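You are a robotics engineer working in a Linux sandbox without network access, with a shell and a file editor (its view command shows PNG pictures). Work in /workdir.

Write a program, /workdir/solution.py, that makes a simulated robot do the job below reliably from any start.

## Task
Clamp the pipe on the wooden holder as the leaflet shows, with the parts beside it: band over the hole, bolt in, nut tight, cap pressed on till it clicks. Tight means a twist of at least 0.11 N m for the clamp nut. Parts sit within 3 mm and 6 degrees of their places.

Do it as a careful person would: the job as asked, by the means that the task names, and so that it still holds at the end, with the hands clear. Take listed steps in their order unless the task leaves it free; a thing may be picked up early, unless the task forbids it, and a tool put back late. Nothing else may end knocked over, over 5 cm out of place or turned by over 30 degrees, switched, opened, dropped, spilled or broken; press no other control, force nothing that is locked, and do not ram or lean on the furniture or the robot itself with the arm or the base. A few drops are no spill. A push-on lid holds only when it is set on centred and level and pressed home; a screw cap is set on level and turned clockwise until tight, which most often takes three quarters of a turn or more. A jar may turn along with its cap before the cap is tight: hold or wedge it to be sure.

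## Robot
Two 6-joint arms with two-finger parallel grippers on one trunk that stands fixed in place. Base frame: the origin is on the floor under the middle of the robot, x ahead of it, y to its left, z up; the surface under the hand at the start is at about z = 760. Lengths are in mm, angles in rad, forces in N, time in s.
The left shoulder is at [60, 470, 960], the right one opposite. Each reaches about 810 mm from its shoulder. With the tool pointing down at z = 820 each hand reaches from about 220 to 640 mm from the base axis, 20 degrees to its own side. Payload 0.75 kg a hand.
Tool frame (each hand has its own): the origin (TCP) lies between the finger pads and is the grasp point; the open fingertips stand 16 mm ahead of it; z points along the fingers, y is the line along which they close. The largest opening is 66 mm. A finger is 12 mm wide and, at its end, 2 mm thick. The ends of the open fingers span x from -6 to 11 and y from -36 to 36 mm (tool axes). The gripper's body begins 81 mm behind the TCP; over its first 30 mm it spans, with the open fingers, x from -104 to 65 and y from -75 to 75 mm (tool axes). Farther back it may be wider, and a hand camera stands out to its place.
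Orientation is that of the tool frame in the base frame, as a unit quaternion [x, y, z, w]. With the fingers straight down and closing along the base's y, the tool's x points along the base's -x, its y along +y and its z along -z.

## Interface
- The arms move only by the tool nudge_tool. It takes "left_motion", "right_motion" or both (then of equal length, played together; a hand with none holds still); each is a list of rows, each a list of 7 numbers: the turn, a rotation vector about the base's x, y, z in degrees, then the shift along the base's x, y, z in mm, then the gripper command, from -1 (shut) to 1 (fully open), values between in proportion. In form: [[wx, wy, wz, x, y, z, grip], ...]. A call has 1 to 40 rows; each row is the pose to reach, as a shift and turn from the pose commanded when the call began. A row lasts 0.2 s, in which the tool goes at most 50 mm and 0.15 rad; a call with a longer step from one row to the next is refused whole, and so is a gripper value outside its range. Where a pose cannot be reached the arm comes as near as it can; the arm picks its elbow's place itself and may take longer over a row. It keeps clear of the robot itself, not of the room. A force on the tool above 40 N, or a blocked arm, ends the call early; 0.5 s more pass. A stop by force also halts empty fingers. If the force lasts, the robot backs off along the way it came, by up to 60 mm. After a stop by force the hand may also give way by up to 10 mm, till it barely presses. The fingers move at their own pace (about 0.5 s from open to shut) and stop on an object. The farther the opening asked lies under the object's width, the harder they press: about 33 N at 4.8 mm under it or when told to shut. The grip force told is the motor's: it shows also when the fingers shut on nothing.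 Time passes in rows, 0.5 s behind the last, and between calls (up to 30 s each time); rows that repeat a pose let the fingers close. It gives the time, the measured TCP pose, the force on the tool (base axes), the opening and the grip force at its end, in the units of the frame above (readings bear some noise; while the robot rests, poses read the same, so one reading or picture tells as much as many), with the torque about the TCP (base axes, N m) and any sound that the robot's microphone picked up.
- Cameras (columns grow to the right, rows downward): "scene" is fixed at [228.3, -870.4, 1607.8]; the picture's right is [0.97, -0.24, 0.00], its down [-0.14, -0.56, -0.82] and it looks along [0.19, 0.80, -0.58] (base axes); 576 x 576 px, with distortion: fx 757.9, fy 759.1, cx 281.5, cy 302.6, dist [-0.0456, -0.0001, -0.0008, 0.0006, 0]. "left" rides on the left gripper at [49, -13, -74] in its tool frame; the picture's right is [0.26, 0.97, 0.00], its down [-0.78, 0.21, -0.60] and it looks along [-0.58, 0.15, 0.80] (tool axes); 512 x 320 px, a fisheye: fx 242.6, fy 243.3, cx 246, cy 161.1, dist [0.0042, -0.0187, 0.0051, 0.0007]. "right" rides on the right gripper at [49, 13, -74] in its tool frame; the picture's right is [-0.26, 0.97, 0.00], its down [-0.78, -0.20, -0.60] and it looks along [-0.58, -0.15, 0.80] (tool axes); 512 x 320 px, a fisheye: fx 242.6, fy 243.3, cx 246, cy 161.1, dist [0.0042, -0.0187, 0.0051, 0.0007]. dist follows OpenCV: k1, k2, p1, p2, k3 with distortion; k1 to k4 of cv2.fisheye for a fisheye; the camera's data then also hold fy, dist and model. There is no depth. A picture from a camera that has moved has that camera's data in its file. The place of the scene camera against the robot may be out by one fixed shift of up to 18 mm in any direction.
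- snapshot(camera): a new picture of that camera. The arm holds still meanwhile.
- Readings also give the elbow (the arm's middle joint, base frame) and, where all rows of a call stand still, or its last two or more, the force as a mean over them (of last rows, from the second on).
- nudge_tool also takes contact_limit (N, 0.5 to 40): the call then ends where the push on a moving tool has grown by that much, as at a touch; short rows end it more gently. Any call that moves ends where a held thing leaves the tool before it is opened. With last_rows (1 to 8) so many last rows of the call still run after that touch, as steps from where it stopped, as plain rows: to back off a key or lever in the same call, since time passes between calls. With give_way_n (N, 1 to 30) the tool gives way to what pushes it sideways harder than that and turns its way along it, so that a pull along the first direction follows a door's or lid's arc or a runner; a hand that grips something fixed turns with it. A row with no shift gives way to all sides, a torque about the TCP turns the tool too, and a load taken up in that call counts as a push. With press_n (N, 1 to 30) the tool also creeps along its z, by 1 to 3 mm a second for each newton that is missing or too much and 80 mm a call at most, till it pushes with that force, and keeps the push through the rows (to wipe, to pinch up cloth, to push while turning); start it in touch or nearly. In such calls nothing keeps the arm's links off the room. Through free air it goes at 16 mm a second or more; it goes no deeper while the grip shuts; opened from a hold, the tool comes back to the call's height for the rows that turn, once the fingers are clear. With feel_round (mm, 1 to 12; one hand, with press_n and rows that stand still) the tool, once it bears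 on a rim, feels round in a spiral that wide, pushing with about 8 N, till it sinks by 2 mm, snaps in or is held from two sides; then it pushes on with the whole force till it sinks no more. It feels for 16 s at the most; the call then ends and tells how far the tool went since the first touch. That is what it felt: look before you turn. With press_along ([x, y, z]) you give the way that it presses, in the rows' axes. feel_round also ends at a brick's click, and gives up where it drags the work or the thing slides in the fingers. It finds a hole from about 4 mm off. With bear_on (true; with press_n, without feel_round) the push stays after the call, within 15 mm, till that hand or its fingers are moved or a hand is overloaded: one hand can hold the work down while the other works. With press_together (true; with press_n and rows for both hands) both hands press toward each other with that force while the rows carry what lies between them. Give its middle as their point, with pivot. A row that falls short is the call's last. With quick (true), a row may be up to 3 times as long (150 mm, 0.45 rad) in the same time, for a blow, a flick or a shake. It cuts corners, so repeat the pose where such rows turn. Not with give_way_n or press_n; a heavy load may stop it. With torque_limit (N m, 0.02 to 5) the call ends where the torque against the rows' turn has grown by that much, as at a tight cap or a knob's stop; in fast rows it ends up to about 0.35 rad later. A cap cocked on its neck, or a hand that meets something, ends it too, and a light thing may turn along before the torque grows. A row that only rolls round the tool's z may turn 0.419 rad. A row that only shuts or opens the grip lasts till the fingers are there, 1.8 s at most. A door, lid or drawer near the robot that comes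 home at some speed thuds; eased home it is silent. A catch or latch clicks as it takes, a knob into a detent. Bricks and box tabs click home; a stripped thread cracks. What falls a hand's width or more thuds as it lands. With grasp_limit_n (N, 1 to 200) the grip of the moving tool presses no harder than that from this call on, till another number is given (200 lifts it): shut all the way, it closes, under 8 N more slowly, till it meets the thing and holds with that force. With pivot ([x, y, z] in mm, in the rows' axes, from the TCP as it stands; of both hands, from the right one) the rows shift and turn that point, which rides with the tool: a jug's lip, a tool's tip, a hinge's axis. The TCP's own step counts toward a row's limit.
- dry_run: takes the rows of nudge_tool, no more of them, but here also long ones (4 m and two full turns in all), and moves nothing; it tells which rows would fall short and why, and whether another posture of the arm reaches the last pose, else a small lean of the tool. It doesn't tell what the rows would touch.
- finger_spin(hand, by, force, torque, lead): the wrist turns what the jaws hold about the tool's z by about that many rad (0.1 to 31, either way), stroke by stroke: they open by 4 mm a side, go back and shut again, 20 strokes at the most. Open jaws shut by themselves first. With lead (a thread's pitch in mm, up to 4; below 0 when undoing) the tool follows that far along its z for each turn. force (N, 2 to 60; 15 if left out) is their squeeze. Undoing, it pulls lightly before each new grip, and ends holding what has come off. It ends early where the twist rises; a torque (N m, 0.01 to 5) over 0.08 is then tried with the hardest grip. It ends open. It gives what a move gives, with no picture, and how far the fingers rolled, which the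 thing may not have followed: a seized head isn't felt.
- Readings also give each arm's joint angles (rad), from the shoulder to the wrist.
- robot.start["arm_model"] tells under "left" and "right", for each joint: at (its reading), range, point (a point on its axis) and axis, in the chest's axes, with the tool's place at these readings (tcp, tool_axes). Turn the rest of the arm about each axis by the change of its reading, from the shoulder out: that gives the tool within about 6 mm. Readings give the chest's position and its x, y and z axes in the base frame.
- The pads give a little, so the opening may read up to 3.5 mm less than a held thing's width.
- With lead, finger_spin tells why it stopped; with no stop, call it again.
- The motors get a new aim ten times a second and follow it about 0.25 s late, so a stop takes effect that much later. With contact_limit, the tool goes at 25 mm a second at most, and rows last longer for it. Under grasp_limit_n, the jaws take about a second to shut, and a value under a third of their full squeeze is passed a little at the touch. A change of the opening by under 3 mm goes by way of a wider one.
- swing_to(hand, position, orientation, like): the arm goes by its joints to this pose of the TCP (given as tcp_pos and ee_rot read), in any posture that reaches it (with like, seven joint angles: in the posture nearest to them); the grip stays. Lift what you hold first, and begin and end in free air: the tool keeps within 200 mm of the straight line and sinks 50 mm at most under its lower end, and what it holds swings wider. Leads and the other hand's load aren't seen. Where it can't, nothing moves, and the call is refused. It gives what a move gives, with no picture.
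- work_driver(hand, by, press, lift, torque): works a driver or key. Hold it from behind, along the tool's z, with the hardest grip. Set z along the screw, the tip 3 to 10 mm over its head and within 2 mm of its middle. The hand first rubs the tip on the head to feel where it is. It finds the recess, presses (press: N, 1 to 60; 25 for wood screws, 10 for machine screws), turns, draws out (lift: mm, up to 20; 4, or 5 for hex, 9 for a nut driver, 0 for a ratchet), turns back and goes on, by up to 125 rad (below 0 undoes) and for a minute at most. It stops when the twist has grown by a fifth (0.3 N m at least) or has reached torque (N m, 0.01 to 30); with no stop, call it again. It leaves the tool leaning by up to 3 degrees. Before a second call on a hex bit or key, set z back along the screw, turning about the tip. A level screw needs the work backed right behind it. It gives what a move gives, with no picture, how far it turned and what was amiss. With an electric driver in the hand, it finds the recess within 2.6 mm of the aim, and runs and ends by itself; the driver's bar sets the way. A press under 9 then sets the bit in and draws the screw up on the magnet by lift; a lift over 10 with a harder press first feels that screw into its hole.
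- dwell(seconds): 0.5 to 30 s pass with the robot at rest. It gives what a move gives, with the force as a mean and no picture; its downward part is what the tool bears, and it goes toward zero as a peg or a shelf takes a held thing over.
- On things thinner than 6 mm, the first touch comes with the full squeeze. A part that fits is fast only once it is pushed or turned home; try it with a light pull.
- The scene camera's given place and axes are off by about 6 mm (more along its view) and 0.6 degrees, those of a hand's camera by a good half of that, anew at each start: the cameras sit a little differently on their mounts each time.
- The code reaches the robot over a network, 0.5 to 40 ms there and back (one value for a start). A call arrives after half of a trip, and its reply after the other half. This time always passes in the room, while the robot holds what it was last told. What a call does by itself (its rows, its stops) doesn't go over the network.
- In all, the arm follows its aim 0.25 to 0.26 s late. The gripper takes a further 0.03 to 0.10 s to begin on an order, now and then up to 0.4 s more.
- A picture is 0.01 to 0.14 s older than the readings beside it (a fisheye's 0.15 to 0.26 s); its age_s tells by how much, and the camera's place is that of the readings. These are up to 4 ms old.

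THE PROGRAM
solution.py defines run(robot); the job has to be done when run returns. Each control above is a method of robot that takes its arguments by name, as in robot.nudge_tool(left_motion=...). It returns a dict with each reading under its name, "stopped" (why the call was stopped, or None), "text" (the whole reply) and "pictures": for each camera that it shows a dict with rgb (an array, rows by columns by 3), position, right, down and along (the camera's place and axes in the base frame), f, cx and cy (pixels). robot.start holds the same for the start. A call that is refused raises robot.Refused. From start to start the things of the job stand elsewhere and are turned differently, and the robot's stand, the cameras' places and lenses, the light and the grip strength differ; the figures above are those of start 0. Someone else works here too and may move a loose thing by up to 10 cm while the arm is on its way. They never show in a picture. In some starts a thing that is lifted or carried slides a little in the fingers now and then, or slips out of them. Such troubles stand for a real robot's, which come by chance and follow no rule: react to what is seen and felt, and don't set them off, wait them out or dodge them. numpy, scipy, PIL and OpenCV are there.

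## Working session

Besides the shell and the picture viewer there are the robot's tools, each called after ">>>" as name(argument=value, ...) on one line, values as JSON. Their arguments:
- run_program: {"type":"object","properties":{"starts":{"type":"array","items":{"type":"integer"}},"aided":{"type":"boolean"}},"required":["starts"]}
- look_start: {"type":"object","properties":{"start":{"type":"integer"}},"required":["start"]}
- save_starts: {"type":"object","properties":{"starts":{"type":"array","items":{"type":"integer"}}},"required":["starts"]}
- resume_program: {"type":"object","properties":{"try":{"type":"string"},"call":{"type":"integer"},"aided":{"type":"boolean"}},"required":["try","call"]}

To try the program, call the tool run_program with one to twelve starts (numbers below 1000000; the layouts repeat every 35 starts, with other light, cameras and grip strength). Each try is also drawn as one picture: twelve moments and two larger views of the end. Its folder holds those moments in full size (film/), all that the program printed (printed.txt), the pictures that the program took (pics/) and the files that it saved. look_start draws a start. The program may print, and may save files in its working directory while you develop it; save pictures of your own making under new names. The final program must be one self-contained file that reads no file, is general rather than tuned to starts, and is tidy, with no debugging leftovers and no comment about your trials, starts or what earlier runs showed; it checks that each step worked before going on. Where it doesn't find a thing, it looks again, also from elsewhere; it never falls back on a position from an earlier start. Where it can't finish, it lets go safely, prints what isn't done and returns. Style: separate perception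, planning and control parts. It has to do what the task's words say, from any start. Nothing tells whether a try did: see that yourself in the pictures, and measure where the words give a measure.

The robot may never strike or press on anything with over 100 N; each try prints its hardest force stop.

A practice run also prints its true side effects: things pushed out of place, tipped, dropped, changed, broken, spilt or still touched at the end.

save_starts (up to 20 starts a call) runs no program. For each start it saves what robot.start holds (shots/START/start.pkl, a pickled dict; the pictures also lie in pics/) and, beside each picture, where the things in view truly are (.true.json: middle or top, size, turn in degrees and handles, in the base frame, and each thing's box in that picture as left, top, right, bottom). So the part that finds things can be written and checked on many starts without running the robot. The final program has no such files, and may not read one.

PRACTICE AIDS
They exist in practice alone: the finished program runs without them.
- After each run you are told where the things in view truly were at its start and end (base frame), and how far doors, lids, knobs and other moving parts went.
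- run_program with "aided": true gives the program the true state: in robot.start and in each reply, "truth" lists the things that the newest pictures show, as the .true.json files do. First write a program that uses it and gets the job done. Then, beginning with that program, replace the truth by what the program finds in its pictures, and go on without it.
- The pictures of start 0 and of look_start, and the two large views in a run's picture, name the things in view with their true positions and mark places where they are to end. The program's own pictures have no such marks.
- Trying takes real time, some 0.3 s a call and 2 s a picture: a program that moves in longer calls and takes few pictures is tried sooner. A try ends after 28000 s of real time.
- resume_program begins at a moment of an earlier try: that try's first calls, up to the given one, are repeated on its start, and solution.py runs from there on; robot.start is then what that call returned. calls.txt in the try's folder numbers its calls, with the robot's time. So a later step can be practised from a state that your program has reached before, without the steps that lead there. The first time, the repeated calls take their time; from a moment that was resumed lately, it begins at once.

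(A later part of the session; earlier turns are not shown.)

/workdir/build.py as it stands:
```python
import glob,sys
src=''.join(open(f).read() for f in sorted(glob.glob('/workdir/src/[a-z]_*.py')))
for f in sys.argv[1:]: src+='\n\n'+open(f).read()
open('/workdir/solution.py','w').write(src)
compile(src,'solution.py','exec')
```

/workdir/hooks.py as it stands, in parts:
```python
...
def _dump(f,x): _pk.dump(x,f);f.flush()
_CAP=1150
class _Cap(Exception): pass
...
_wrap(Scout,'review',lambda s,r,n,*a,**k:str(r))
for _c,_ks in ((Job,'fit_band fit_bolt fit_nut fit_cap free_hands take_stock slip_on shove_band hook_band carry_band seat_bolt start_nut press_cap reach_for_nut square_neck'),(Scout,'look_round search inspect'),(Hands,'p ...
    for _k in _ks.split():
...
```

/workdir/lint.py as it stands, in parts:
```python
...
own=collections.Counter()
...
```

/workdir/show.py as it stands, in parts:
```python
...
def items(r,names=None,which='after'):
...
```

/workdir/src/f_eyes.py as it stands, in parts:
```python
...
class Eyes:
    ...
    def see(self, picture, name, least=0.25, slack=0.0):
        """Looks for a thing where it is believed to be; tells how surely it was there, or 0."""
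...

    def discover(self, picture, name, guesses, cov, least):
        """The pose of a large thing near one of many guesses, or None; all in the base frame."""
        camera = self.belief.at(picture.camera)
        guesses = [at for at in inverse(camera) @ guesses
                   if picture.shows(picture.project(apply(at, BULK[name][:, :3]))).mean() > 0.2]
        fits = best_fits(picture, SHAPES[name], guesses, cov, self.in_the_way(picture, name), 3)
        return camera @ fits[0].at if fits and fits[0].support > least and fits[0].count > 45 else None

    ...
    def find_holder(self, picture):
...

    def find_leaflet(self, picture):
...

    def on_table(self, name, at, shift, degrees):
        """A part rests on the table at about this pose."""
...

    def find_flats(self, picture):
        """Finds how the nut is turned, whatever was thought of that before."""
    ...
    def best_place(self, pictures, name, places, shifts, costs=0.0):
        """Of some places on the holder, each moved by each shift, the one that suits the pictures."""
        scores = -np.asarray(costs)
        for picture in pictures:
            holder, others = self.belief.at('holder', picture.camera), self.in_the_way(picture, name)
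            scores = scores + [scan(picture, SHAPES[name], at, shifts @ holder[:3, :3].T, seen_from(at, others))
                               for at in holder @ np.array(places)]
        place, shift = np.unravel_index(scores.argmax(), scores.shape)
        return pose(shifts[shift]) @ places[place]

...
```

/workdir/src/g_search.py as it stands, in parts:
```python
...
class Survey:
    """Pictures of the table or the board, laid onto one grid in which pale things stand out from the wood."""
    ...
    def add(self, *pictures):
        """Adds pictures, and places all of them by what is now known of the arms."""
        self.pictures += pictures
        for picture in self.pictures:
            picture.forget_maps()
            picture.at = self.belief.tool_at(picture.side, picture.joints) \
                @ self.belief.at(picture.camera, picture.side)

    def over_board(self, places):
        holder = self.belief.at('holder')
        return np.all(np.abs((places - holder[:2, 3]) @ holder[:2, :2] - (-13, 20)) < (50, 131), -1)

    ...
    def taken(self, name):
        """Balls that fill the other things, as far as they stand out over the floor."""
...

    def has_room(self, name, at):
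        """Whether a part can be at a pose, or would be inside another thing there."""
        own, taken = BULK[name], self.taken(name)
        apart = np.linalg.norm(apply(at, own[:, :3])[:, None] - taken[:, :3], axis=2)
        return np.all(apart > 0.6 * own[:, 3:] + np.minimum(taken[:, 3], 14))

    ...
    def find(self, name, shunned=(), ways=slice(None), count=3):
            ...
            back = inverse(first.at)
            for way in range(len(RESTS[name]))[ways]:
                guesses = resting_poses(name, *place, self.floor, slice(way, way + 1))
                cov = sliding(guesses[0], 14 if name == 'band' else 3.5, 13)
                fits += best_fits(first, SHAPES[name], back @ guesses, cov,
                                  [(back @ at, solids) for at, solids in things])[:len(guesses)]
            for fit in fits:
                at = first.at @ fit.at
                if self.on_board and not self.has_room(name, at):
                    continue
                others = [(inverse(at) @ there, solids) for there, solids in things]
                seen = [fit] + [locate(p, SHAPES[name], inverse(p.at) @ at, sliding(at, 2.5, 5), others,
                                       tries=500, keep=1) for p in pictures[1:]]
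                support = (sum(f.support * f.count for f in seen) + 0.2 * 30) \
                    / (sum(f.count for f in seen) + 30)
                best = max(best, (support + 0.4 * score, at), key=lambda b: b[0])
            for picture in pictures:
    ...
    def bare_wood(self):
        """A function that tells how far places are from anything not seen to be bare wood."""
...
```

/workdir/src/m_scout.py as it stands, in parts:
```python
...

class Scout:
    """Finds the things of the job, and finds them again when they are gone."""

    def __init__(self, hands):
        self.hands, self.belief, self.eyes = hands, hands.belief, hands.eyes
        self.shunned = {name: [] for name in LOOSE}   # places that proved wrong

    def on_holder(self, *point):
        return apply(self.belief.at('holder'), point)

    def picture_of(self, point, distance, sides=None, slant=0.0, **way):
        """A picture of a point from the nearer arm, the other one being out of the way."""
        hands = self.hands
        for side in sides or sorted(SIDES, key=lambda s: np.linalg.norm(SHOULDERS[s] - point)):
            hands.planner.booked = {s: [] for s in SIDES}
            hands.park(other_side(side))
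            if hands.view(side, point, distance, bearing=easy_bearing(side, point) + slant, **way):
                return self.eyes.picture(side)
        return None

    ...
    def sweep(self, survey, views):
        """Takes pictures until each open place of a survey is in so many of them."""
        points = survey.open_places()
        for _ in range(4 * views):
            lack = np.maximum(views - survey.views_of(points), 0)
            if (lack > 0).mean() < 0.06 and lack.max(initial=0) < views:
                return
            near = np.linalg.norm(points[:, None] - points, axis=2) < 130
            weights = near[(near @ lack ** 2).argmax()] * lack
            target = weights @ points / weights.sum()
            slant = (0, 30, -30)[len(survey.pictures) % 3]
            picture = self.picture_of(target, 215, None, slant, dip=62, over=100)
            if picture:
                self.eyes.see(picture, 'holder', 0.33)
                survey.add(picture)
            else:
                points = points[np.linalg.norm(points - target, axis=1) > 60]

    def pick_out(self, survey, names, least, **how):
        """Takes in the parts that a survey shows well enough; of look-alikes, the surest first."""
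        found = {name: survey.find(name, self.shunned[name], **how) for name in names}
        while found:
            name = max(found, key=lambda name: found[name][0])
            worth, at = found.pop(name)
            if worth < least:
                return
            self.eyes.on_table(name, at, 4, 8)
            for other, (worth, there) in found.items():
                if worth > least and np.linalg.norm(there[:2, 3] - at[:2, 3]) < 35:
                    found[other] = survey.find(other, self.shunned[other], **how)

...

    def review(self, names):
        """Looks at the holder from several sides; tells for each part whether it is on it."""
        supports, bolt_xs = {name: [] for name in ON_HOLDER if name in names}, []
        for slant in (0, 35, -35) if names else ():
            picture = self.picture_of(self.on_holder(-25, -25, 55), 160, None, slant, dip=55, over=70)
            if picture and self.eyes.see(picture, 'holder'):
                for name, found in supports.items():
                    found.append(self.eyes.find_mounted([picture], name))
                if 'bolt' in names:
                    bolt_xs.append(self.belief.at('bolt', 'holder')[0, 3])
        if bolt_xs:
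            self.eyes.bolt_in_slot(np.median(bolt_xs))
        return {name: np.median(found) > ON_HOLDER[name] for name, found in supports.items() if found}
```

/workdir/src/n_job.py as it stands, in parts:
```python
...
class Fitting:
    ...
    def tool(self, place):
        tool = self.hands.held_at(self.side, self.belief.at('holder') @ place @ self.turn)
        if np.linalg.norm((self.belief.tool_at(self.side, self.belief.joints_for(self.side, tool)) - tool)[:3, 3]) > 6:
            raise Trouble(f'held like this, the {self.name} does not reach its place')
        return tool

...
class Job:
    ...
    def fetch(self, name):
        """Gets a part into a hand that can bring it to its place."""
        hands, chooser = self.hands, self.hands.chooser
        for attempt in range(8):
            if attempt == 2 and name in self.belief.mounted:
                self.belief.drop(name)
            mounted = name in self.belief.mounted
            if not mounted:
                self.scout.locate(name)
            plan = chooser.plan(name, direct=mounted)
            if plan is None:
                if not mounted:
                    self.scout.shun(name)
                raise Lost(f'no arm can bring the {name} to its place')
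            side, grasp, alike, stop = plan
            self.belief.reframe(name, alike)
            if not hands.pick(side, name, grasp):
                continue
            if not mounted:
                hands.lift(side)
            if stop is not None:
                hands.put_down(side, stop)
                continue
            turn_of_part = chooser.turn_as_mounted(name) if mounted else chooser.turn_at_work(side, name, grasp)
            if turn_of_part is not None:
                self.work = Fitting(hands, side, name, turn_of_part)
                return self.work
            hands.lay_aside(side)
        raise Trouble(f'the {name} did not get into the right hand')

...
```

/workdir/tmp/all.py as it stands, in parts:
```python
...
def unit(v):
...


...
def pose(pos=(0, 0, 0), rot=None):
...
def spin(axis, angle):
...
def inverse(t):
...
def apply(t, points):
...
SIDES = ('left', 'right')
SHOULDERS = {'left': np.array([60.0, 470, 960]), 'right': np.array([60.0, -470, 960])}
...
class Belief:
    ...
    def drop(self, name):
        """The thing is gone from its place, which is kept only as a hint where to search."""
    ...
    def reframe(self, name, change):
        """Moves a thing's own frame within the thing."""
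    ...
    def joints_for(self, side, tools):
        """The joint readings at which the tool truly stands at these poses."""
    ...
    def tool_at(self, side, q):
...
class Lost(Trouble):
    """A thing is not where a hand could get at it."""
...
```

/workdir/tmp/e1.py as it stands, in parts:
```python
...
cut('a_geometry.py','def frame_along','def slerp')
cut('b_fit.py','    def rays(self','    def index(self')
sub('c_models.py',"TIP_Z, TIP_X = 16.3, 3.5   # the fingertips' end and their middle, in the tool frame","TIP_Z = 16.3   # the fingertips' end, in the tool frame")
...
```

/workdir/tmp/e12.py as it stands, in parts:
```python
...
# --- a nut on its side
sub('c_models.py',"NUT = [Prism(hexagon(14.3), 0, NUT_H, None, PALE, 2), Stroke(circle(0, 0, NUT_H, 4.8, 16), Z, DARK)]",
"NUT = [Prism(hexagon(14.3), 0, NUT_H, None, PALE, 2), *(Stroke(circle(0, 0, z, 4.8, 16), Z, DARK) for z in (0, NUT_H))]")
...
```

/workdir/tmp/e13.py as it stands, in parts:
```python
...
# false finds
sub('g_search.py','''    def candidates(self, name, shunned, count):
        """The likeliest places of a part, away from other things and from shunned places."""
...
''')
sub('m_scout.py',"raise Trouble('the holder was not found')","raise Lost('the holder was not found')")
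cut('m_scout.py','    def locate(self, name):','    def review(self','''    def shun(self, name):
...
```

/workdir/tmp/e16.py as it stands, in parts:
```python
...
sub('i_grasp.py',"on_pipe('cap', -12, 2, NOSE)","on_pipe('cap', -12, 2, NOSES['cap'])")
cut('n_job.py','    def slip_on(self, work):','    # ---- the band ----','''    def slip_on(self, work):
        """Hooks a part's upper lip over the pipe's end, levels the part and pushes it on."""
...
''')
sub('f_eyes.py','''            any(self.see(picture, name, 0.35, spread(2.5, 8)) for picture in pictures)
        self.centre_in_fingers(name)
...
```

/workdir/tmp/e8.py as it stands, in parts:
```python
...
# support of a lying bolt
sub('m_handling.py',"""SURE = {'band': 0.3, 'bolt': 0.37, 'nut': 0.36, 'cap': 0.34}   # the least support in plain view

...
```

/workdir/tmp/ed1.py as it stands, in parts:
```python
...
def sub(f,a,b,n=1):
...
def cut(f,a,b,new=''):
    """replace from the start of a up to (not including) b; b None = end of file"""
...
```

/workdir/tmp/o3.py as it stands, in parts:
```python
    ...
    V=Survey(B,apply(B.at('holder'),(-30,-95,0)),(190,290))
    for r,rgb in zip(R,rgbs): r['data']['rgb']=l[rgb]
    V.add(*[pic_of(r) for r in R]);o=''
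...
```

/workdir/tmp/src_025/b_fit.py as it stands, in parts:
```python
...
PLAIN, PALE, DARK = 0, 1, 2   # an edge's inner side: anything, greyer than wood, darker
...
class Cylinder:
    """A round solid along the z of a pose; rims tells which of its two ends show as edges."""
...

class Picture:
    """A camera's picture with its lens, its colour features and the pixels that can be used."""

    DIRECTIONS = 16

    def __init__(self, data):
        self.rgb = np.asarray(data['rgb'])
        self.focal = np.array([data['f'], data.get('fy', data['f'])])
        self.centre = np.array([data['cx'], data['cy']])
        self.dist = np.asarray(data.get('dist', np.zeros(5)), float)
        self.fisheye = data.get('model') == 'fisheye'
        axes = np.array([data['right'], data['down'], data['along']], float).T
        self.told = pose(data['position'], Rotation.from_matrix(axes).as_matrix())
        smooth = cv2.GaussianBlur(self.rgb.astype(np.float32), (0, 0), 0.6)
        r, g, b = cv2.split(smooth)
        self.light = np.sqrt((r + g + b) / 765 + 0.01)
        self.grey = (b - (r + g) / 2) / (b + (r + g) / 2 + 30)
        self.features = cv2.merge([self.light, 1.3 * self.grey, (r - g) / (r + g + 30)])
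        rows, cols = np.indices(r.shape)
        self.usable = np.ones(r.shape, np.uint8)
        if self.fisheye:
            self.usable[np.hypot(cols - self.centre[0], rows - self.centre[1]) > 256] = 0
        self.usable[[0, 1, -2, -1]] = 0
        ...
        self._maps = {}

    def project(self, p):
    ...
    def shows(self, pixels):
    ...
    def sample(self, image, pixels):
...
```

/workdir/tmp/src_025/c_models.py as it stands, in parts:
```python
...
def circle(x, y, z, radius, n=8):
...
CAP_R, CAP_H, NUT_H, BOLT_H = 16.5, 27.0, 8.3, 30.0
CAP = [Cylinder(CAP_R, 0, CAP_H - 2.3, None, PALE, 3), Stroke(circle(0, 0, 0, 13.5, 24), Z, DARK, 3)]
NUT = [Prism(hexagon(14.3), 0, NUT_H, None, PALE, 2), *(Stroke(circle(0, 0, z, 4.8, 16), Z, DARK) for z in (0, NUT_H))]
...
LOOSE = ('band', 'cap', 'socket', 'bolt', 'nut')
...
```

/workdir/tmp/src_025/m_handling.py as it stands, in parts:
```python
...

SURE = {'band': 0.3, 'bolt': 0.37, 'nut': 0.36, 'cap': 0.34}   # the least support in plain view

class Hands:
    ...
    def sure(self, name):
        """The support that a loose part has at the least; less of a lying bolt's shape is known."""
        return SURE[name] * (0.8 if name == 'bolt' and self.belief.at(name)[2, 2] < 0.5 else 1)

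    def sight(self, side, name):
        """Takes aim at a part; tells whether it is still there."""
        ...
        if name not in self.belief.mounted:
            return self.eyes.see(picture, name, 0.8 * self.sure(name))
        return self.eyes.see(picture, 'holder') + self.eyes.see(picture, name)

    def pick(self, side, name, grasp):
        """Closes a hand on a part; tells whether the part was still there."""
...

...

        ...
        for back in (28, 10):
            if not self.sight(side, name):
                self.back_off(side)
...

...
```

```bash
cd /workdir && cp -r src tmp/src_026 && cat > tmp/e17.py <<'EOF'
from ed1 import *
# highlights, glare
sub('b_fit.py','''class Picture:
    """A camera's picture''','''# Overexposed wood is nearly white; stretching the bright tones gives it its colour back.
TONES = np.arange(256, dtype=np.float32)
TONES += 160 * (np.maximum(TONES - 175, 0) / 80) ** 2


class Picture:
    """A camera's picture''')
sub('b_fit.py','smooth = cv2.GaussianBlur(self.rgb.astype(np.float32), (0, 0), 0.6)','smooth = cv2.GaussianBlur(TONES[self.rgb], (0, 0), 0.6)')
sub('g_search.py','''        self.pictures += pictures
        for picture in self.pictures:''','''        for picture in pictures:
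            white = picture.rgb.min(2) > 245
            picture.glare = white.mean()
            picture.usable[cv2.blur(np.float32(white), (81, 81)) > 0.45] = 0
            self.pictures.append(picture)
        for picture in self.pictures:''')
sub('g_search.py','''    def over_board(self, places):''','''    def glare(self, side):
        """The share of a camera's pictures that is overexposed."""
        return np.mean([picture.glare for picture in self.pictures if picture.side == side] or 0)

    def over_board(self, places):''')
sub('g_search.py','return np.all(apart > 0.6 * own[:, 3:] + np.minimum(taken[:, 3], 14))','return np.all(apart > 0.6 * own[:, 3:] + 0.8 * np.minimum(taken[:, 3], 17))')
sub('g_search.py','if self.on_board and not self.has_room(name, at):','if not self.has_room(name, at):')
# cap's mouth
sub('c_models.py','''CAP = [Cylinder(CAP_R, 0, CAP_H - 2.3, None, PALE, 3), Stroke''','''CAP_SIDE = 24.7   # the height of the cap's wall, under its chamfer
CAP = [Cylinder(CAP_R, 0, CAP_SIDE, None, PALE, 3), Stroke''')
sub('f_eyes.py','''    def discover(self, picture''','''    def mouth_vote(self, picture):
        """Above zero if the cap's open end, which is darker inside its rim, is the one that it is thought to be."""
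        at = self.belief.at('cap', picture.camera)
        facing = unit(inverse(at)[:3, 3] - CAP_SIDE / 2 * Z)[2]
        pixels = picture.project(apply(at, np.array([circle(0, 0, CAP_SIDE * (facing > 0), r, 16) for r in (9, 15)])))
        if abs(facing) < 0.3 or picture.shows(pixels).mean() < 0.8:
            return 0.0
        inside, rim = np.median(picture.sample(picture.light, pixels), 1)
        return facing * np.clip(inside / rim - 1.04 + 0.21 * abs(facing), -0.1, 0.06)

    def discover(self, picture''')
# sight
sub('m_handling.py','''SURE = {'band': 0.3, 'bolt': 0.37, 'nut': 0.36, 'cap': 0.34}   # the least support in plain view''',
'''SURE = {'band': 0.3, 'bolt': 0.37, 'nut': 0.36, 'cap': 0.34}   # the support that leaves no doubt of a part
CLEAR, FAINT = 0.8, 0.6   # the shares of it that a part has in fair light, and in shade or glare''')
sub('m_handling.py','''"""The support that a loose part has at the least; less of a lying bolt's shape is known."""''','''"""The support that leaves no doubt of a loose part; less of a lying bolt's shape is known."""''')
sub('m_handling.py','def sight(self, side, name):','def sight(self, side, name, share):')
sub('m_handling.py','0.8 * self.sure(name))','share * self.sure(name))')
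sub('m_handling.py','def pick(self, side, name, grasp):','def pick(self, side, name, grasp, share):')
sub('m_handling.py','self.sight(side, name)','self.sight(side, name, share)',2)
# fetch
sub('n_job.py','''        hands, chooser = self.hands, self.hands.chooser
        for attempt in range(8):
            if attempt == 2 and name in self.belief.mounted:
                self.belief.drop(name)
''','''        hands, chooser, misses = self.hands, self.hands.chooser, 0
        for _ in range(9):
''')
sub('n_job.py','''            if not hands.pick(side, name, grasp):
                continue
''','''            if not hands.pick(side, name, grasp, FAINT if misses else CLEAR):
                misses += 1
                if misses % 3 == 0:
                    self.scout.shun(name)
                continue
''')
# scout
sub('m_scout.py','''        for side in sides or sorted(SIDES, key=lambda s: np.linalg.norm(SHOULDERS[s] - point)):''','''        for side in sides or nearest_first(point):''')
sub('m_scout.py','''class Scout:''','''def nearest_first(point, handicap=lambda side: 0):
    return sorted(SIDES, key=lambda side: np.linalg.norm(SHOULDERS[side] - point) + handicap(side))


class Scout:''')
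sub('m_scout.py','''            picture = self.picture_of(target, 215, None, slant, dip=62, over=100)''','''            sides = nearest_first(target, lambda side: 3000 * survey.glare(side))
            picture = self.picture_of(target, 215, sides, slant, dip=62, over=100)''')
cut('m_scout.py','    def pick_out(self','    def review(self','''    def rounds(self, near=None):
        """Surveys round a place, of the board, and of the whole table, each with ever more views.

        With each come the number of views and the worth that a find needs in it.
        """
        regions = [((self.on_holder(-30, -95, 0), (190, 290)), ((2, 0.52), (3, 0.47), (5, 0.4)))]
        if near is not None:
            regions[:0] = [((near, (140, 140)), ((2, 0.52), (3, 0.48))),
                           ((self.on_holder(-13, 20, 0), (70, 150), True), ((3, 0.52),))]
        for region, demands in regions:
            survey = Survey(self.belief, *region)
            for views, least in demands:
                self.sweep(survey, views)
                yield survey, views, least

    def pick_out(self, survey, names, views, least):
        """Takes in the standing parts that a survey shows well enough; of look-alikes, the surest first."""
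        def find(name):
            return survey.find(name, ways=slice(0, 1), count=2 * views)

        found = {name: find(name) for name in names if name not in self.belief.known}
        while found:
            name = max(found, key=lambda name: found[name][0])
            worth, at = found.pop(name)
            if worth < least:
                return
            self.eyes.on_table(name, at, 4, 8)
            for other, (worth, there) in found.items():
                if worth > least and np.linalg.norm(there[:2, 3] - at[:2, 3]) < 35:
                    found[other] = find(other)

    def look_round(self):
        self.find_holder()
        self.find_leaflet()
        for survey, views, least in self.rounds():
            for group in (('band',), ('cap',), ('socket', 'bolt', 'nut')):
                self.pick_out(survey, group, views, least)
            if self.belief.known.issuperset(LOOSE):
                break
        self.hands.chooser.bare = survey.bare_wood()

    def inspect(self, name, newly_found=False):
        """Looks closely at a part, from more sides while in doubt; tells how surely it is there, 1 being sure."""
        belief, eyes, shares, votes = self.belief, self.eyes, [], 0.0
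        wanted = {'bolt': 3, 'nut': 2, 'cap': 3 if newly_found else 1}.get(name, 1)
        for slant, order in ((0, 1), (40, 1), (-40, 1), (0, -1)):
            point = belief.at(name)[:3, 3] + 6 * Z
            picture = self.picture_of(point, 145, nearest_first(point)[::order], slant, dip=50, over=45)
            if picture is None:
                continue
            if name == 'nut' and belief.at(name)[2, 2] > 0.9:
                eyes.find_flats(picture)
            sure = self.hands.sure(name)
            shares.append(eyes.see(picture, name, FAINT * sure) / sure)
            if shares.count(0) > 1:
                return 0.0
            if name == 'cap' and newly_found and shares[-1]:
                votes += eyes.mouth_vote(picture)
            if len(shares) >= wanted and max(shares) > 1 and min(shares) > CLEAR:
                break
        if votes < 0:
            belief.reframe('cap', pose(CAP_SIDE * Z) @ spin(Y, np.pi))
        return max(shares, default=1) if all(share > CLEAR for share in shares) else np.mean(sorted(shares)[-3:])

    def shun(self, name):
        """What was taken for a part is something else."""
        self.shunned[name].append(self.belief.at(name)[:2, 3])
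        self.belief.drop(name)

    def locate(self, name):
        """Makes sure of a loose part's place. The longer it is searched for, the fainter it may show."""
        belief, tried, doubtful = self.belief, [], [(0.0, None)]

        def is_sure(newly_found):
            share = self.inspect(name, newly_found)
            if share < 1:
                doubtful.append((share, belief.at(name, 'holder')))
                belief.drop(name)
            return share >= 1

        if name in belief.known and is_sure(False):
            return
        near = belief.at(name)[:3, 3] if name in belief.slots else None
        for number, (survey, views, least) in enumerate(self.rounds(near)):
            for _ in range(2):
                worth, at = survey.find(name, self.shunned[name] + tried, count=2 * views)
                if worth < least - 0.06:
                    break
                tried.append(at[:2, 3])
                self.eyes.on_table(name, at, 4, 8)
                if is_sure(True):
                    return
            share, place = max(doubtful, key=lambda find: find[0])
            if share > 0.85 - 0.07 * number:
                self.eyes.on_table(name, belief.at('holder') @ place, 2, 4)
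                return
        self.shunned[name] = []
        raise Lost(f'the {name} was not found')

''')
sub('n_job.py','''        if np.linalg.norm((self.belief.tool_at(self.side, self.belief.joints_for(self.side, tool)) - tool)[:3, 3]) > 6:''','''        reached = self.belief.tool_at(self.side, self.belief.joints_for(self.side, tool))
        if np.linalg.norm((reached - tool)[:3, 3]) > 6:''')
EOF
cd tmp && python3 e17.py && cd .. && sed -i "s/(Scout,'look_round search inspect')/(Scout,'look_round locate inspect')/; s/^_CAP=1150/_CAP=850/" hooks.py && sed -i "s/^_wrap(Scout,'review'.*/&\n_wrap(Scout,'inspect',lambda s,r,n,*a,**k:'%.2f'%r)\n_wrap(Eyes,'mouth_vote',lambda s,r,n,*a,**k:'%.3f'%r)/" hooks.py && python3 build.py hooks.py && python3 lint.py | grep -v "unknown attribute"; grep -n "^BULK" -B2 -A14 src/h_plan.py; sed -i 's/^for l in (lut.*/for l in (lut(200,0),):/' tmp/o3.py; (./py tmp/o3.py 026_start35 32; ./py tmp/o3.py 026_start35 55) & (for r in 026_start38 026_start44 026_start49; do ./py tmp/o3.py $r 34; done); wait
```

```text
unused globals ['run']
unused methods []
unused attrs []
lines 2850 longest 119
10-
11-
12:BULK = {
13-    'holder': np.vstack([balls(14, 0, (-66, 150, 16), PIPE_Z),
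14-                         balls(9, (-52, -29, 3), (-20, 20, 4), BLOCK_Z - 9),
15-                         balls(9, (-54, 27, 6), (-102, 142, 16), 9),
16-                         balls(11, (-20, 20, 3), (78, 128, 2), 28)]),
17-    'leaflet': np.vstack([balls(22, x, (-134, 134, 10), z) for x, z in (
18-        (-52, 8), (-37, 33), (-23, 58), (-8, 83), (6, 108), (21, 134), (38, 168), (-10, 8), (25, 8),
19-        (58, 8), (50, 60), (45, 115))]),
20-    'band': np.vstack([balls(16, 0, (-26, 26, 5), 0), balls(8, (-41, -20, 3), (-8, 8, 3), 0)]),
21-    'bolt': np.vstack([balls(10, 0, 0, 1), balls(5.5, 0, 0, (12, 25, 3))]),
22-    'nut': balls(8.3, 0, 0, 1.5),
23-    'cap': balls(17.5, 0, 0, (4, 12, 2)),
24-    'socket': balls(10.5, 0, 0, (5, 56, 6)),
25-}
26-HAND_BULK = np.vstack([balls(32, 0, (-30, 30, 2), -10), balls(58, (-60, 25, 3), 0, -105),Traceback (most recent call last):
  File "/workdir/tmp/o3.py", line 13, in <module>
    V.add(*[pic_of(r) for r in R]);o=''
            ~~~~~~^^^
  File "/workdir/tmp/c1.py", line 10, in pic_of
    p=recpic(r);p.side=r['side'];p.joints=r['before'].joints[r['side']];return p
  File "/workdir/show.py", line 24, in recpic
    p=Picture(r['data']);p.camera=r['side']+' camera';mask_fingers(p,r['before'].at(p.camera,r['side']),r['gap']);return p
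  File "/workdir/tmp/all.py", line 269, in __init__
    smooth = cv2.GaussianBlur(TONES[self.rgb], (0, 0), 0.6)
                              ~~~~~^^^^^^^^^^
IndexError: arrays used as indices must be of integer (or boolean) type
Traceback (most recent call last):
  File "/workdir/tmp/o3.py", line 13, in <module>
    V.add(*[pic_of(r) for r in R]);o=''
            ~~~~~~^^^
  File "/workdir/tmp/c1.py", line 10, in pic_of
    p=recpic(r);p.side=r['side'];p.joints=r['before'].joints[r['side']];return p
  File "/workdir/show.py", line 24, in recpic
    p=Picture(r['data']);p.camera=r['side']+' camera';mask_fingers(p,r['before'].at(p.camera,r['side']),r['gap']);return p
  File "/workdir/tmp/all.py", line 269, in __init__
    smooth = cv2.GaussianBlur(TONES[self.rgb], (0, 0), 0.6)
                              ~~~~~^^^^^^^^^^
IndexError: arrays used as indices must be of integer (or boolean) type
Traceback (most recent call last):
  File "/workdir/tmp/o3.py", line 13, in <module>
    V.add(*[pic_of(r) for r in R]);o=''
            ~~~~~~^^^
  File "/workdir/tmp/c1.py", line 10, in pic_of
    p=recpic(r);p.side=r['side'];p.joints=r['before'].joints[r['side']];return p
  File "/workdir/show.py", line 24, in recpic
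    p=Picture(r['data']);p.camera=r['side']+' camera';mask_fingers(p,r['before'].at(p.camera,r['side']),r['gap']);return p
  File "/workdir/tmp/all.py", line 269, in __init__
    smooth = cv2.GaussianBlur(TONES[self.rgb], (0, 0), 0.6)
                              ~~~~~^^^^^^^^^^
IndexError: arrays used as indices must be of integer (or boolean) type
Traceback (most recent call last):
  File "/workdir/tmp/o3.py", line 13, in <module>
    V.add(*[pic_of(r) for r in R]);o=''
            ~~~~~~^^^
  File "/workdir/tmp/c1.py", line 10, in pic_of
    p=recpic(r);p.side=r['side'];p.joints=r['before'].joints[r['side']];return p
  File "/workdir/show.py", line 24, in recpic
    p=Picture(r['data']);p.camera=r['side']+' camera';mask_fingers(p,r['before'].at(p.camera,r['side']),r['gap']);return p
  File "/workdir/tmp/all.py", line 269, in __init__
    smooth = cv2.GaussianBlur(TONES[self.rgb], (0, 0), 0.6)
                              ~~~~~^^^^^^^^^^
IndexError: arrays used as indices must be of integer (or boolean) type
Traceback (most recent call last):
  File "/workdir/tmp/o3.py", line 13, in <module>
    V.add(*[pic_of(r) for r in R]);o=''
            ~~~~~~^^^
  File "/workdir/tmp/c1.py", line 10, in pic_of
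    p=recpic(r);p.side=r['side'];p.joints=r['before'].joints[r['side']];return p
  File "/workdir/show.py", line 24, in recpic
    p=Picture(r['data']);p.camera=r['side']+' camera';mask_fingers(p,r['before'].at(p.camera,r['side']),r['gap']);return p
  File "/workdir/tmp/all.py", line 269, in __init__
    smooth = cv2.GaussianBlur(TONES[self.rgb], (0, 0), 0.6)
                              ~~~~~^^^^^^^^^^
IndexError: arrays used as indices must be of integer (or boolean) type
```

```bash
cd /workdir && sed -i "s/r\['data'\]\['rgb'\]=l\[rgb\]/pass/" tmp/o3.py; (./py tmp/o3.py 026_start35 32; ./py tmp/o3.py 026_start35 55;./py tmp/o3.py 026_start39 34) 2>&1 | tail -5 & (for r in 026_start38 026_start44 026_start49; do ./py tmp/o3.py $r 34; grep -m5 " find " runs/$r/log.txt | awk '{printf "%s %s ",$3,$4}'; echo; done) 2>&1 | tail -8; wait; cd tmp && ../py g1.py 2>&1 | cut -c1-200 | tail -40
```

```text
8  band 0.73 e18 cap 0.76 e1 socket 0.69 e1 bolt 0.73 e2 nut 0.61 e1
band 0.70 cap 0.68 socket 0.63 bolt 0.70 nut 0.62 
8  band 0.75 e16 cap 0.77 e2 socket 0.71 e1 bolt 0.72 e1 nut 0.69 e1
band 0.64 cap 0.60 socket 0.57 bolt 0.61 nut 0.58 
7  band 0.65 e19 cap 0.60 e4 socket 0.69 e1 bolt 0.68 e1 nut 0.50 e3
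band 0.65 cap 0.55 socket 0.65 bolt 0.65 nut 0.43 
8  band 0.71 e17 cap 0.38 e146 socket 0.38 e203 bolt 0.71 e2 nut 0.36 e310
17  band 0.72 e17 cap 0.44 e3 socket 0.69 e1 bolt 0.78 e2 nut 0.57 e2
9  band 0.80 e18 cap 0.78 e1 socket 0.59 e1 bolt 0.71 e1 nut 0.62 e1
 0 [517. 110.] | r22 q0.75 >[-150 -270] l42 q0.96 >[-150  150] l38 q2.04 w0.79 c2.8 | l0 q1.17 w0.76 c0.7 | l1 q0.79 w1.04 c0.0 | r5 q1.16 w1.00 c1.5 2s
 1 [517. 110.] | r13 q1.10 >[-150 -210] l38 q1.12 w0.79 c2.8 | l2 q0.80 w1.10 c0.1 | l0 q1.13 w0.92 c0.1 | r5 q1.27 w1.00 c1.5 1s
 2 [517.  10.] | r27 q1.07 >[-120 -330] r20 q1.59 w0.82 c2.7 | r11 q1.48 w0.70 c1.3 | l3 q1.10 w0.65 c1.7 | r11 q1.14 w1.02 c1.9 1s
 3 [517. 110.] | r14 q0.95 >[-150 -240] l38 q0.89 w0.79 c2.8 | r0 q0.96 >[-150 -120] l1 q0.99 w0.95 c0.1 | l0 q1.53 w0.92 c0.1 | r5 q1.30 w1.00 c1.5 2s
 4 [567. 210.] | r49 q0.85 >[-150 -150] l38 q1.37 w0.88 c2.0 | l0 q1.56 w0.99 c0.0 | l7 q1.73 >[-150  -30] l0 q1.60 w1.06 c0.0 | r11 q1.09 >[-136 -210]LYING l14 q1.07 w0.93 c1.3 2s
 5 [467.  10.] | r12 q1.63 w0.79 c2.3 | r14 q1.62 w0.74 c3.1 | r2 q1.96 w0.68 c1.3 | r11 q1.15 w1.32 c2.1 1s
 6 [467. -40.] | r12 q1.07 w1.07 c1.3 | r9 q1.87 w0.90 c0.1 | l6 q1.07 >[-150   90] r1 q0.84 w0.93 c0.1 | r10 q1.12 w1.55 c2.6 1s
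 7 [467.  10.] | r14 q1.25 w0.99 c1.5 | l10 q1.01 w0.85 c0.3 | l1 q1.43 w0.68 c1.2 | r11 q1.26 w1.32 c2.1 1s
 8 [467.  60.] | r16 q0.97 w0.86 c3.1 | l1 q1.20 w0.90 c0.2 | r7 q1.30 >[-150  -60] l0 q1.15 w0.94 c0.0 | r10 q1.05 w1.27 c2.5 1s
 9 [517. 110.] | r48 q1.10 >[-150 -210] l38 q1.13 w0.79 c2.8 | l2 q0.88 w1.10 c0.1 | l1 q1.44 w1.04 c0.0 | r5 q1.16 w1.00 c1.5 1s
10 [517. 110.] | r14 q1.02 >[ -30 -210] l44 q0.87 >[-150  150] l38 q2.04 w0.79 c2.8 | l0 q1.00 w0.76 c0.7 | r1 q1.39 >[-150  -90] l0 q1.09 w0.92 c0.1 | r5 q1.12 w1.00 c1.5 2s
11 [517. 210.] | l33 q0.81 w1.10 c1.3 | l0 q1.71 w1.28 c0.0 | l0 q1.34 w1.35 c0.0 | r11 q1.09 >[-136 -180]LYING l14 q1.16 w0.89 c1.3 2s
12 [517.  60.] | r27 q1.13 >[-120 -360] r22 q1.41 w0.70 c6.0 | r0 q1.65 >[-150 -120] l10 q0.93 w0.93 c0.1 | l1 q0.92 w0.72 c0.9 | r11 q1.18 w1.03 c2.1 3s
13 [467.  60.] | r20 q1.30 w0.89 c2.1 | r0 q1.19 >[-150  -90] l1 q1.03 w0.90 c0.2 | l0 q1.43 w0.94 c0.0 | r11 q1.15 w1.14 c2.0 1s
14 [517. 210.] | l35 q0.83 w1.29 c2.5 | l0 q1.34 w1.28 c0.0 | l0 q1.54 w1.35 c0.0 | l11 q1.18 >[-150   14]LYING l2 q1.87 w1.22 c0.8 1s
15 [467.  10.] | r12 q1.97 w0.79 c2.3 | l10 q1.26 w0.85 c0.3 | l1 q1.19 w0.68 c1.2 | r11 q1.69 w1.32 c2.1 0s
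16 [517. 110.] | r29 q1.02 >[-150  -30] l38 q1.84 w0.79 c2.8 | l1 q0.94 w0.95 c0.1 | l0 q1.81 w0.92 c0.1 | r5 q1.24 w1.00 c1.5 1s
17 [517.  60.] | r12 q1.06 >[-120 -360] r22 q1.25 w0.70 c6.0 | l10 q1.31 w0.93 c0.1 | l1 q1.51 w0.72 c0.9 | r11 q1.24 w1.03 c2.1 1s
18 [467. 110.] | r29 q0.93 >[ -30 -210] l36 q0.82 w0.97 c1.4 | l0 q0.97 w1.08 c0.0 | l0 q1.73 w1.21 c0.0 | r11 q1.17 w1.10 c2.2 1s
19 [467.  10.] | r15 q1.55 w0.97 c1.4 | r10 q1.95 w0.75 c0.7 | r2 q1.50 w0.68 c1.3 | r11 q1.41 w1.32 c2.1 1s
21 [517.  60.] | r22 q1.02 w0.70 c6.0 | l6 q0.79 w0.90 c0.3 | r0 q1.22 >[-180  -90] l1 q0.92 w0.72 c0.9 | r11 q1.30 w1.03 c2.1 1s
22 [517. 160.] | r18 q1.06 >[-150 -300] l36 q0.82 w0.85 c2.1 | l1 q0.85 w1.21 c0.0 | l0 q0.87 w1.17 c0.0 | r11 q0.98 w0.66 c4.7 2s
23 [517.  60.] | r22 q1.75 w0.70 c6.0 | l2 q1.16 w0.75 c2.2 | l1 q1.74 w0.72 c0.9 | r5 q1.15 w1.01 c1.5 1s
24 [517. 110.] | r48 q1.09 >[-150   30] l38 q1.85 w0.79 c2.8 | r0 q1.10 >[-150 -150] l9 q0.85 w1.01 c0.0 | l0 q1.01 w0.92 c0.1 | r5 q1.28 w1.00 c1.5 1s
25 [567. 160.] | r22 q0.91 >[ -30 -210] l40 q0.66 w0.91 c3.1 | l1 q1.10 w0.92 c0.1 | l0 q1.69 w0.82 c0.3 | l4 q1.29 >[-162  143]LYING l2 q1.92 w0.98 c0.8 2s
26 [517. 110.] | r20 q0.95 >[ -30 -210] l44 q0.87 >[-150  120] l38 q1.94 w0.79 c2.8 | l0 q1.04 w0.76 c0.7 | l1 q1.11 w1.04 c0.0 | r5 q1.15 w1.00 c1.5 1s
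27 [517. 160.] | r20 q0.87 >[-150 -240] l38 q1.00 w1.05 c1.7 | l0 q1.60 w1.07 c0.0 | l0 q1.26 w1.17 c0.0 | r11 q1.25 w0.66 c4.7 2s
28 [467.  60.] | r20 q1.21 w0.89 c2.1 | r0 q1.15 >[-150  -30] l1 q1.40 w0.90 c0.2 | l0 q0.89 w0.94 c0.0 | r11 q1.21 w1.14 c2.0 1s
29 [517. 110.] | r9 q1.06 >[-150 -300] l49 q0.93 >[-150  150] l38 q2.26 w0.79 c2.8 | l1 q0.74 w0.95 c0.1 | l0 q1.57 w0.92 c0.1 | r5 q1.28 w1.00 c1.5 2s
30 [517. 110.] | r9 q1.01 >[-150 -150] l38 q1.46 w0.79 c2.8 | l0 q1.54 w0.76 c0.7 | l0 q1.30 w0.92 c0.1 | r5 q1.28 w1.00 c1.5 1s
31 [467.  10.] | r14 q1.28 w0.99 c1.5 | r10 q2.11 w0.75 c0.7 | l1 q1.42 w0.68 c1.2 | r11 q1.70 w1.32 c2.1 0s
32 [467. 110.] | r9 q1.09 >[-150 -150] l33 q1.11 w0.94 c1.4 | l0 q1.43 w1.08 c0.0 | l0 q1.12 w1.21 c0.0 | r5 q1.31 w1.08 c1.5 1s
33 [467. -40.] | r10 q1.00 w1.20 c2.6 | r9 q1.85 w0.90 c0.1 | r0 q0.98 w0.79 c0.5 | r11 q1.21 w1.46 c2.1 0s
34 [517. 210.] | l31 q0.79 w0.89 c1.5 | l0 q1.61 w1.28 c0.0 | l0 q1.09 w1.35 c0.0 | r11 q1.23 >[-136 -180]LYING l14 q1.16 w0.89 c1.3 1s
```

```bash
cd /workdir
python3 build.py hooks.py; grep -h "^END" runs/026_*/log.txt | cut -c1-200; free -m
```

```text
END calls 1150 wall 3718 cpu 299 mem 278 {'nudge_tool': (769, 2902), 'snapshot': (381, 516)}
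END calls 424 wall 1439 cpu 137 mem 191 {'nudge_tool': (266, 1049), 'snapshot': (158, 251)}
END calls 451 wall 1426 cpu 88 mem 215 {'nudge_tool': (310, 1106), 'snapshot': (141, 227)}
END calls 1150 wall 3075 cpu 248 mem 195 {'nudge_tool': (767, 2312), 'snapshot': (383, 515)}
END calls 478 wall 1474 cpu 100 mem 225 {'nudge_tool': (325, 1135), 'snapshot': (153, 237)}
END calls 384 wall 1275 cpu 84 mem 226 {'nudge_tool': (250, 974), 'snapshot': (134, 213)}
               total        used        free      shared  buff/cache   available
Mem:            3987         388        2839          13        1013        3598
Swap:              0           0           0
```

>>> run_program(starts=[35,38,44,27,15,24,18,31], aided=true)

```text
start 35: the program ran to its end; ended at 818 s after 394 calls; force stops 0; side effects: none; picture: runs/027_start35/film.png
truly, at the start (base frame, mm): steel band clamp middle [640.0, -91.0, 773.0], turned -96.0 degrees; short carriage bolt middle [359.0, 30.0, 775.0], turned -17.0 degrees; clamp nut middle [435.0, 17.0, 764.0], turned 83.0 degrees; white end cap middle [399.0, -59.0, 773.0], turned -124.0 degrees; tall socket middle [406.0, 157.0, 792.0], turned -107.0 degrees; clamp leaflet middle [693.0, 138.0, 854.0], turned -77.0 degrees
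truly, at the end (base frame, mm): steel band clamp middle [500.0, 109.0, 810.0], turned -90.0 degrees; short carriage bolt middle [482.0, 109.0, 813.0], turned -96.0 degrees; clamp nut middle [482.0, 109.0, 821.0], turned -34.0 degrees; white end cap middle [516.0, 36.0, 810.0], turned 180.0 degrees; spare repair clamp sprung half middle [426.0, -581.0, 990.0], turned to 16.4 degrees (shut 0.0, open 60.0); spare repair clamp middle [420.0, -582.0, 965.0], turned -80.0 degrees; tall socket middle [406.0, 157.0, 792.0], turned -107.0 degrees; steel parts dish middle [620.0, -590.0, 981.0], turned -90.0 degrees
truly, parts that move: spare repair clamp sprung half turns from 0 (shut) to 60 (open) degrees: 16.4 at the start, 16.4 to 16.4 on the way, 16.4 at the end; hose connector release collar slides from 0 (shut) to 4 (open) mm: -0 at the start, -0 to -0 on the way, -0 at the end; blue bleed cock turns from 0 (shut) to 90 (open) degrees: 0 at the start, 0 to 0 on the way, 0 at the end; red supply valve lever turns from 0 (shut) to 90 (open) degrees: 0 at the start, 0 to 0 on the way, 0 at the end

start 38: the program ran to its end; ended at 853 s after 416 calls; force stops 0; side effects: none; picture: runs/027_start38/film.png
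truly, at the start (base frame, mm): steel band clamp middle [550.0, -48.0, 773.0], turned -96.0 degrees; short carriage bolt middle [443.0, -62.0, 775.0], turned 81.0 degrees; clamp nut middle [437.0, 184.0, 764.0], turned -159.0 degrees; white end cap middle [498.0, -138.0, 773.0], turned 119.0 degrees; tall socket middle [373.0, 174.0, 792.0], turned -74.0 degrees; clamp leaflet middle [707.0, 116.0, 854.0], turned -80.0 degrees; spare repair clamp sprung half middle [426.0, -581.0, 990.0], turned to 16.4 degrees (shut 0.0, open 60.0)
truly, at the end (base frame, mm): steel band clamp middle [500.0, 110.0, 810.0], turned -90.0 degrees; short carriage bolt middle [482.0, 110.0, 813.0], turned 173.0 degrees; clamp nut middle [482.0, 110.0, 821.0], turned 170.0 degrees; white end cap middle [516.0, 36.0, 810.0], turned 0.0 degrees; spare repair clamp sprung half middle [426.0, -581.0, 990.0], turned to 16.4 degrees (shut 0.0, open 60.0); spare repair clamp middle [420.0, -582.0, 965.0], turned -80.0 degrees; tall socket middle [373.0, 174.0, 792.0], turned -74.0 degrees; carriage bolt middle [390.0, -697.0, 968.0], turned 120.0 degrees; steel parts dish middle [620.0, -590.0, 981.0], turned -90.0 degrees
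truly, parts that move: spare repair clamp sprung half turns from 0 (shut) to 60 (open) degrees: 16.4 at the start, 16.4 to 16.4 on the way, 16.4 at the end; hose connector release collar slides from 0 (shut) to 4 (open) mm: -0 at the start, -0 to -0 on the way, -0 at the end

start 44: the program ran to its end; ended at 321 s after 99 calls; force stops 0; side effects: none; picture: runs/027_start44/film.png
truly, at the start (base frame, mm): steel band clamp middle [552.0, -46.0, 773.0], turned -70.0 degrees; short carriage bolt middle [446.0, -15.0, 775.0], turned 129.0 degrees; clamp nut middle [431.0, 134.0, 764.0], turned 159.0 degrees; white end cap middle [480.0, -223.0, 773.0], turned 1.0 degrees; tall socket middle [445.0, 232.0, 792.0], turned -117.0 degrees; clamp leaflet middle [675.0, 219.0, 854.0], turned -68.0 degrees; spare repair clamp sprung half middle [426.0, -581.0, 990.0], turned to 16.4 degrees (shut 0.0, open 60.0); spare repair clamp middle [420.0, -582.0, 965.0], turned -80.0 degrees
truly, at the end (base frame, mm): steel band clamp middle [552.0, -46.0, 773.0], turned -70.0 degrees; short carriage bolt middle [446.0, -15.0, 775.0], turned 129.0 degrees; clamp nut middle [431.0, 134.0, 764.0], turned 159.0 degrees; white end cap middle [480.0, -223.0, 773.0], turned 1.0 degrees; spare repair clamp sprung half middle [426.0, -581.0, 990.0], turned to 16.4 degrees (shut 0.0, open 60.0); spare repair clamp middle [420.0, -582.0, 965.0], turned -80.0 degrees; tall socket middle [445.0, 232.0, 792.0], turned -117.0 degrees; steel parts dish middle [620.0, -590.0, 981.0], turned -90.0 degrees
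truly, parts that move: spare repair clamp sprung half turns from 0 (shut) to 60 (open) degrees: 16.4 at the start, 16.4 to 16.4 on the way, 16.4 at the end; blue bleed cock turns from 0 (shut) to 90 (open) degrees: 0 at the start, 0 to 0 on the way, 0 at the end

start 27: the program ran to its end; ended at 867 s after 431 calls; force stops 0; side effects: none; picture: runs/027_start27/film.png
truly, at the start (base frame, mm): steel band clamp middle [575.0, -21.0, 773.0], turned -101.0 degrees; short carriage bolt middle [357.0, 118.0, 775.0], turned -167.0 degrees; clamp nut middle [345.0, 36.0, 764.0], turned -63.0 degrees; white end cap middle [406.0, 39.0, 773.0], turned -9.0 degrees; tall socket middle [423.0, 98.0, 792.0], turned -80.0 degrees; clamp leaflet middle [683.0, 221.0, 854.0], turned -107.0 degrees
truly, at the end (base frame, mm): steel band clamp middle [500.0, 159.0, 810.0], turned -90.0 degrees; short carriage bolt middle [482.0, 159.0, 813.0], turned 173.0 degrees; clamp nut middle [482.0, 159.0, 821.0], turned -68.0 degrees; white end cap middle [516.0, 86.0, 810.0], turned -180.0 degrees; spare repair clamp sprung half middle [426.0, -531.0, 990.0], turned to 16.4 degrees (shut 0.0, open 60.0); spare repair clamp middle [420.0, -532.0, 965.0], turned -80.0 degrees; tall socket middle [423.0, 98.0, 792.0], turned -80.0 degrees; steel parts dish middle [620.0, -540.0, 981.0], turned -90.0 degrees; small 7/16 inch socket middle [500.0, -680.0, 974.0], turned -90.0 degrees
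truly, parts that move: spare repair clamp sprung half turns from 0 (shut) to 60 (open) degrees: 16.4 at the start, 16.4 to 16.4 on the way, 16.4 at the end; hose connector release collar slides from 0 (shut) to 4 (open) mm: -0 at the start, -0 to -0 on the way, -0 at the end; blue bleed cock turns from 0 (shut) to 90 (open) degrees: 0 at the start, 0 to 0 on the way, 0 at the end

start 15: the program ran to its end; ended at 983 s after 504 calls; force stops 0; side effects: none; picture: runs/027_start15/film.png
truly, at the start (base frame, mm): steel band clamp middle [426.0, -184.0, 773.0], turned -113.0 degrees; short carriage bolt middle [309.0, -36.0, 775.0], turned -171.0 degrees; clamp nut middle [358.0, 18.0, 764.0], turned 138.0 degrees; white end cap middle [337.0, -321.0, 773.0], turned -52.0 degrees; tall socket middle [349.0, -86.0, 792.0], turned -87.0 degrees; clamp leaflet middle [651.0, 39.0, 854.0], turned -90.0 degrees; spare repair clamp sprung half middle [376.0, -681.0, 990.0], turned to 16.4 degrees (shut 0.0, open 60.0); spare repair clamp middle [370.0, -682.0, 965.0], turned -80.0 degrees
truly, at the end (base frame, mm): steel band clamp middle [450.0, 9.0, 810.0], turned -90.0 degrees; short carriage bolt middle [432.0, 9.0, 813.0], turned 174.0 degrees; clamp nut middle [432.0, 9.0, 821.0], turned 87.0 degrees; white end cap middle [466.0, -64.0, 810.0], turned 0.0 degrees; tall socket middle [349.0, -86.0, 792.0], turned -87.0 degrees; spare repair clamp sprung half middle [376.0, -681.0, 990.0], turned to 16.4 degrees (shut 0.0, open 60.0); spare repair clamp middle [370.0, -682.0, 965.0], turned -80.0 degrees
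truly, parts that move: spare repair clamp sprung half turns from 0 (shut) to 60 (open) degrees: 16.4 at the start, 16.4 to 16.4 on the way, 16.4 at the end; blue bleed cock turns from 0 (shut) to 90 (open) degrees: 0 at the start, 0 to 0 on the way, 0 at the end

start 24: the program ran to its end; ended at 318 s after 101 calls; force stops 0; side effects: none; picture: runs/027_start24/film.png
truly, at the start (base frame, mm): steel band clamp middle [585.0, -77.0, 773.0], turned -67.0 degrees; short carriage bolt middle [417.0, -63.0, 775.0], turned -40.0 degrees; clamp nut middle [400.0, 32.0, 764.0], turned 145.0 degrees; white end cap middle [399.0, -121.0, 773.0], turned -81.0 degrees; tall socket middle [404.0, 246.0, 792.0], turned -105.0 degrees; clamp leaflet middle [683.0, 159.0, 854.0], turned -68.0 degrees
truly, at the end (base frame, mm): steel band clamp middle [585.0, -77.0, 773.0], turned -67.0 degrees; short carriage bolt middle [417.0, -63.0, 775.0], turned -40.0 degrees; clamp nut middle [400.0, 32.0, 764.0], turned 145.0 degrees; white end cap middle [399.0, -121.0, 773.0], turned -81.0 degrees; tall socket middle [404.0, 246.0, 792.0], turned -105.0 degrees; spare repair clamp sprung half middle [426.0, -581.0, 990.0], turned to 16.4 degrees (shut 0.0, open 60.0); spare repair clamp middle [420.0, -582.0, 965.0], turned -80.0 degrees; steel parts dish middle [620.0, -590.0, 981.0], turned -90.0 degrees
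truly, parts that move: spare repair clamp sprung half turns from 0 (shut) to 60 (open) degrees: 16.4 at the start, 16.4 to 16.4 on the way, 16.4 at the end; blue bleed cock turns from 0 (shut) to 90 (open) degrees: 0 at the start, 0 to 0 on the way, 0 at the end

start 18: the program ran to its end; ended at 744 s after 343 calls; force stops 0; side effects: none; picture: runs/027_start18/film.png
truly, at the start (base frame, mm): steel band clamp middle [499.0, -80.0, 773.0], turned -83.0 degrees; short carriage bolt middle [349.0, -6.0, 775.0], turned 117.0 degrees; clamp nut middle [306.0, 113.0, 764.0], turned -154.0 degrees; white end cap middle [324.0, -121.0, 773.0], turned -113.0 degrees; tall socket middle [378.0, 126.0, 792.0], turned -72.0 degrees; clamp leaflet middle [629.0, 31.0, 854.0], turned -90.0 degrees
truly, at the end (base frame, mm): steel band clamp middle [450.0, 109.0, 810.0], turned -90.0 degrees; short carriage bolt middle [432.0, 109.0, 813.0], turned 174.0 degrees; clamp nut middle [432.0, 109.0, 821.0], turned 152.0 degrees; white end cap middle [466.0, 36.0, 810.0], turned 0.0 degrees; spare repair clamp middle [370.0, -582.0, 965.0], turned -80.0 degrees; tall socket middle [378.0, 126.0, 792.0], turned -72.0 degrees; carriage bolt middle [339.0, -697.0, 968.0], turned 120.0 degrees; 3/8 inch hex nut middle [338.0, -694.0, 968.0], turned 120.0 degrees; steel parts dish middle [570.0, -590.0, 981.0], turned -90.0 degrees
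truly, parts that move: spare repair clamp sprung half turns from 0 (shut) to 60 (open) degrees: 16.4 at the start, 16.4 to 16.4 on the way, 16.4 at the end

start 31: the program ran to its end; ended at 759 s after 407 calls; force stops 0; side effects: none; picture: runs/027_start31/film.png
truly, at the start (base frame, mm): steel band clamp middle [521.0, -162.0, 773.0], turned -75.0 degrees; short carriage bolt middle [354.0, -247.0, 775.0], turned 52.0 degrees; clamp nut middle [350.0, 53.0, 764.0], turned -156.0 degrees; white end cap middle [323.0, -301.0, 773.0], turned 162.0 degrees; tall socket middle [350.0, 100.0, 792.0], turned -107.0 degrees; spare repair clamp sprung half middle [376.0, -681.0, 990.0], turned to 16.4 degrees (shut 0.0, open 60.0); spare repair clamp middle [370.0, -682.0, 965.0], turned -80.0 degrees; steel parts dish middle [570.0, -690.0, 981.0], turned -90.0 degrees; clamp leaflet middle [614.0, 89.0, 854.0], turned -87.0 degrees; carriage bolt middle [339.0, -797.0, 968.0], turned 120.0 degrees; 3/8 inch hex nut middle [338.0, -794.0, 968.0], turned 120.0 degrees; small 7/16 inch socket middle [450.0, -830.0, 974.0], turned -90.0 degrees
truly, at the end (base frame, mm): steel band clamp middle [450.0, 10.0, 810.0], turned -90.0 degrees; short carriage bolt middle [432.0, 10.0, 813.0], turned 84.0 degrees; clamp nut middle [432.0, 10.0, 821.0], turned -97.0 degrees; white end cap middle [466.0, -64.0, 810.0], turned 180.0 degrees; tall socket middle [350.0, 100.0, 792.0], turned -107.0 degrees; spare repair clamp sprung half middle [376.0, -681.0, 990.0], turned to 16.4 degrees (shut 0.0, open 60.0); spare repair clamp middle [370.0, -682.0, 965.0], turned -80.0 degrees
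truly, parts that move: spare repair clamp sprung half turns from 0 (shut) to 60 (open) degrees: 16.4 at the start, 16.4 to 16.4 on the way, 16.4 at the end; blue bleed cock turns from 0 (shut) to 90 (open) degrees: 0 at the start, 0 to 0 on the way, 0 at the end; red supply valve lever turns from 0 (shut) to 90 (open) degrees: 0 at the start, 0 to 0 on the way, 0 at the end
```

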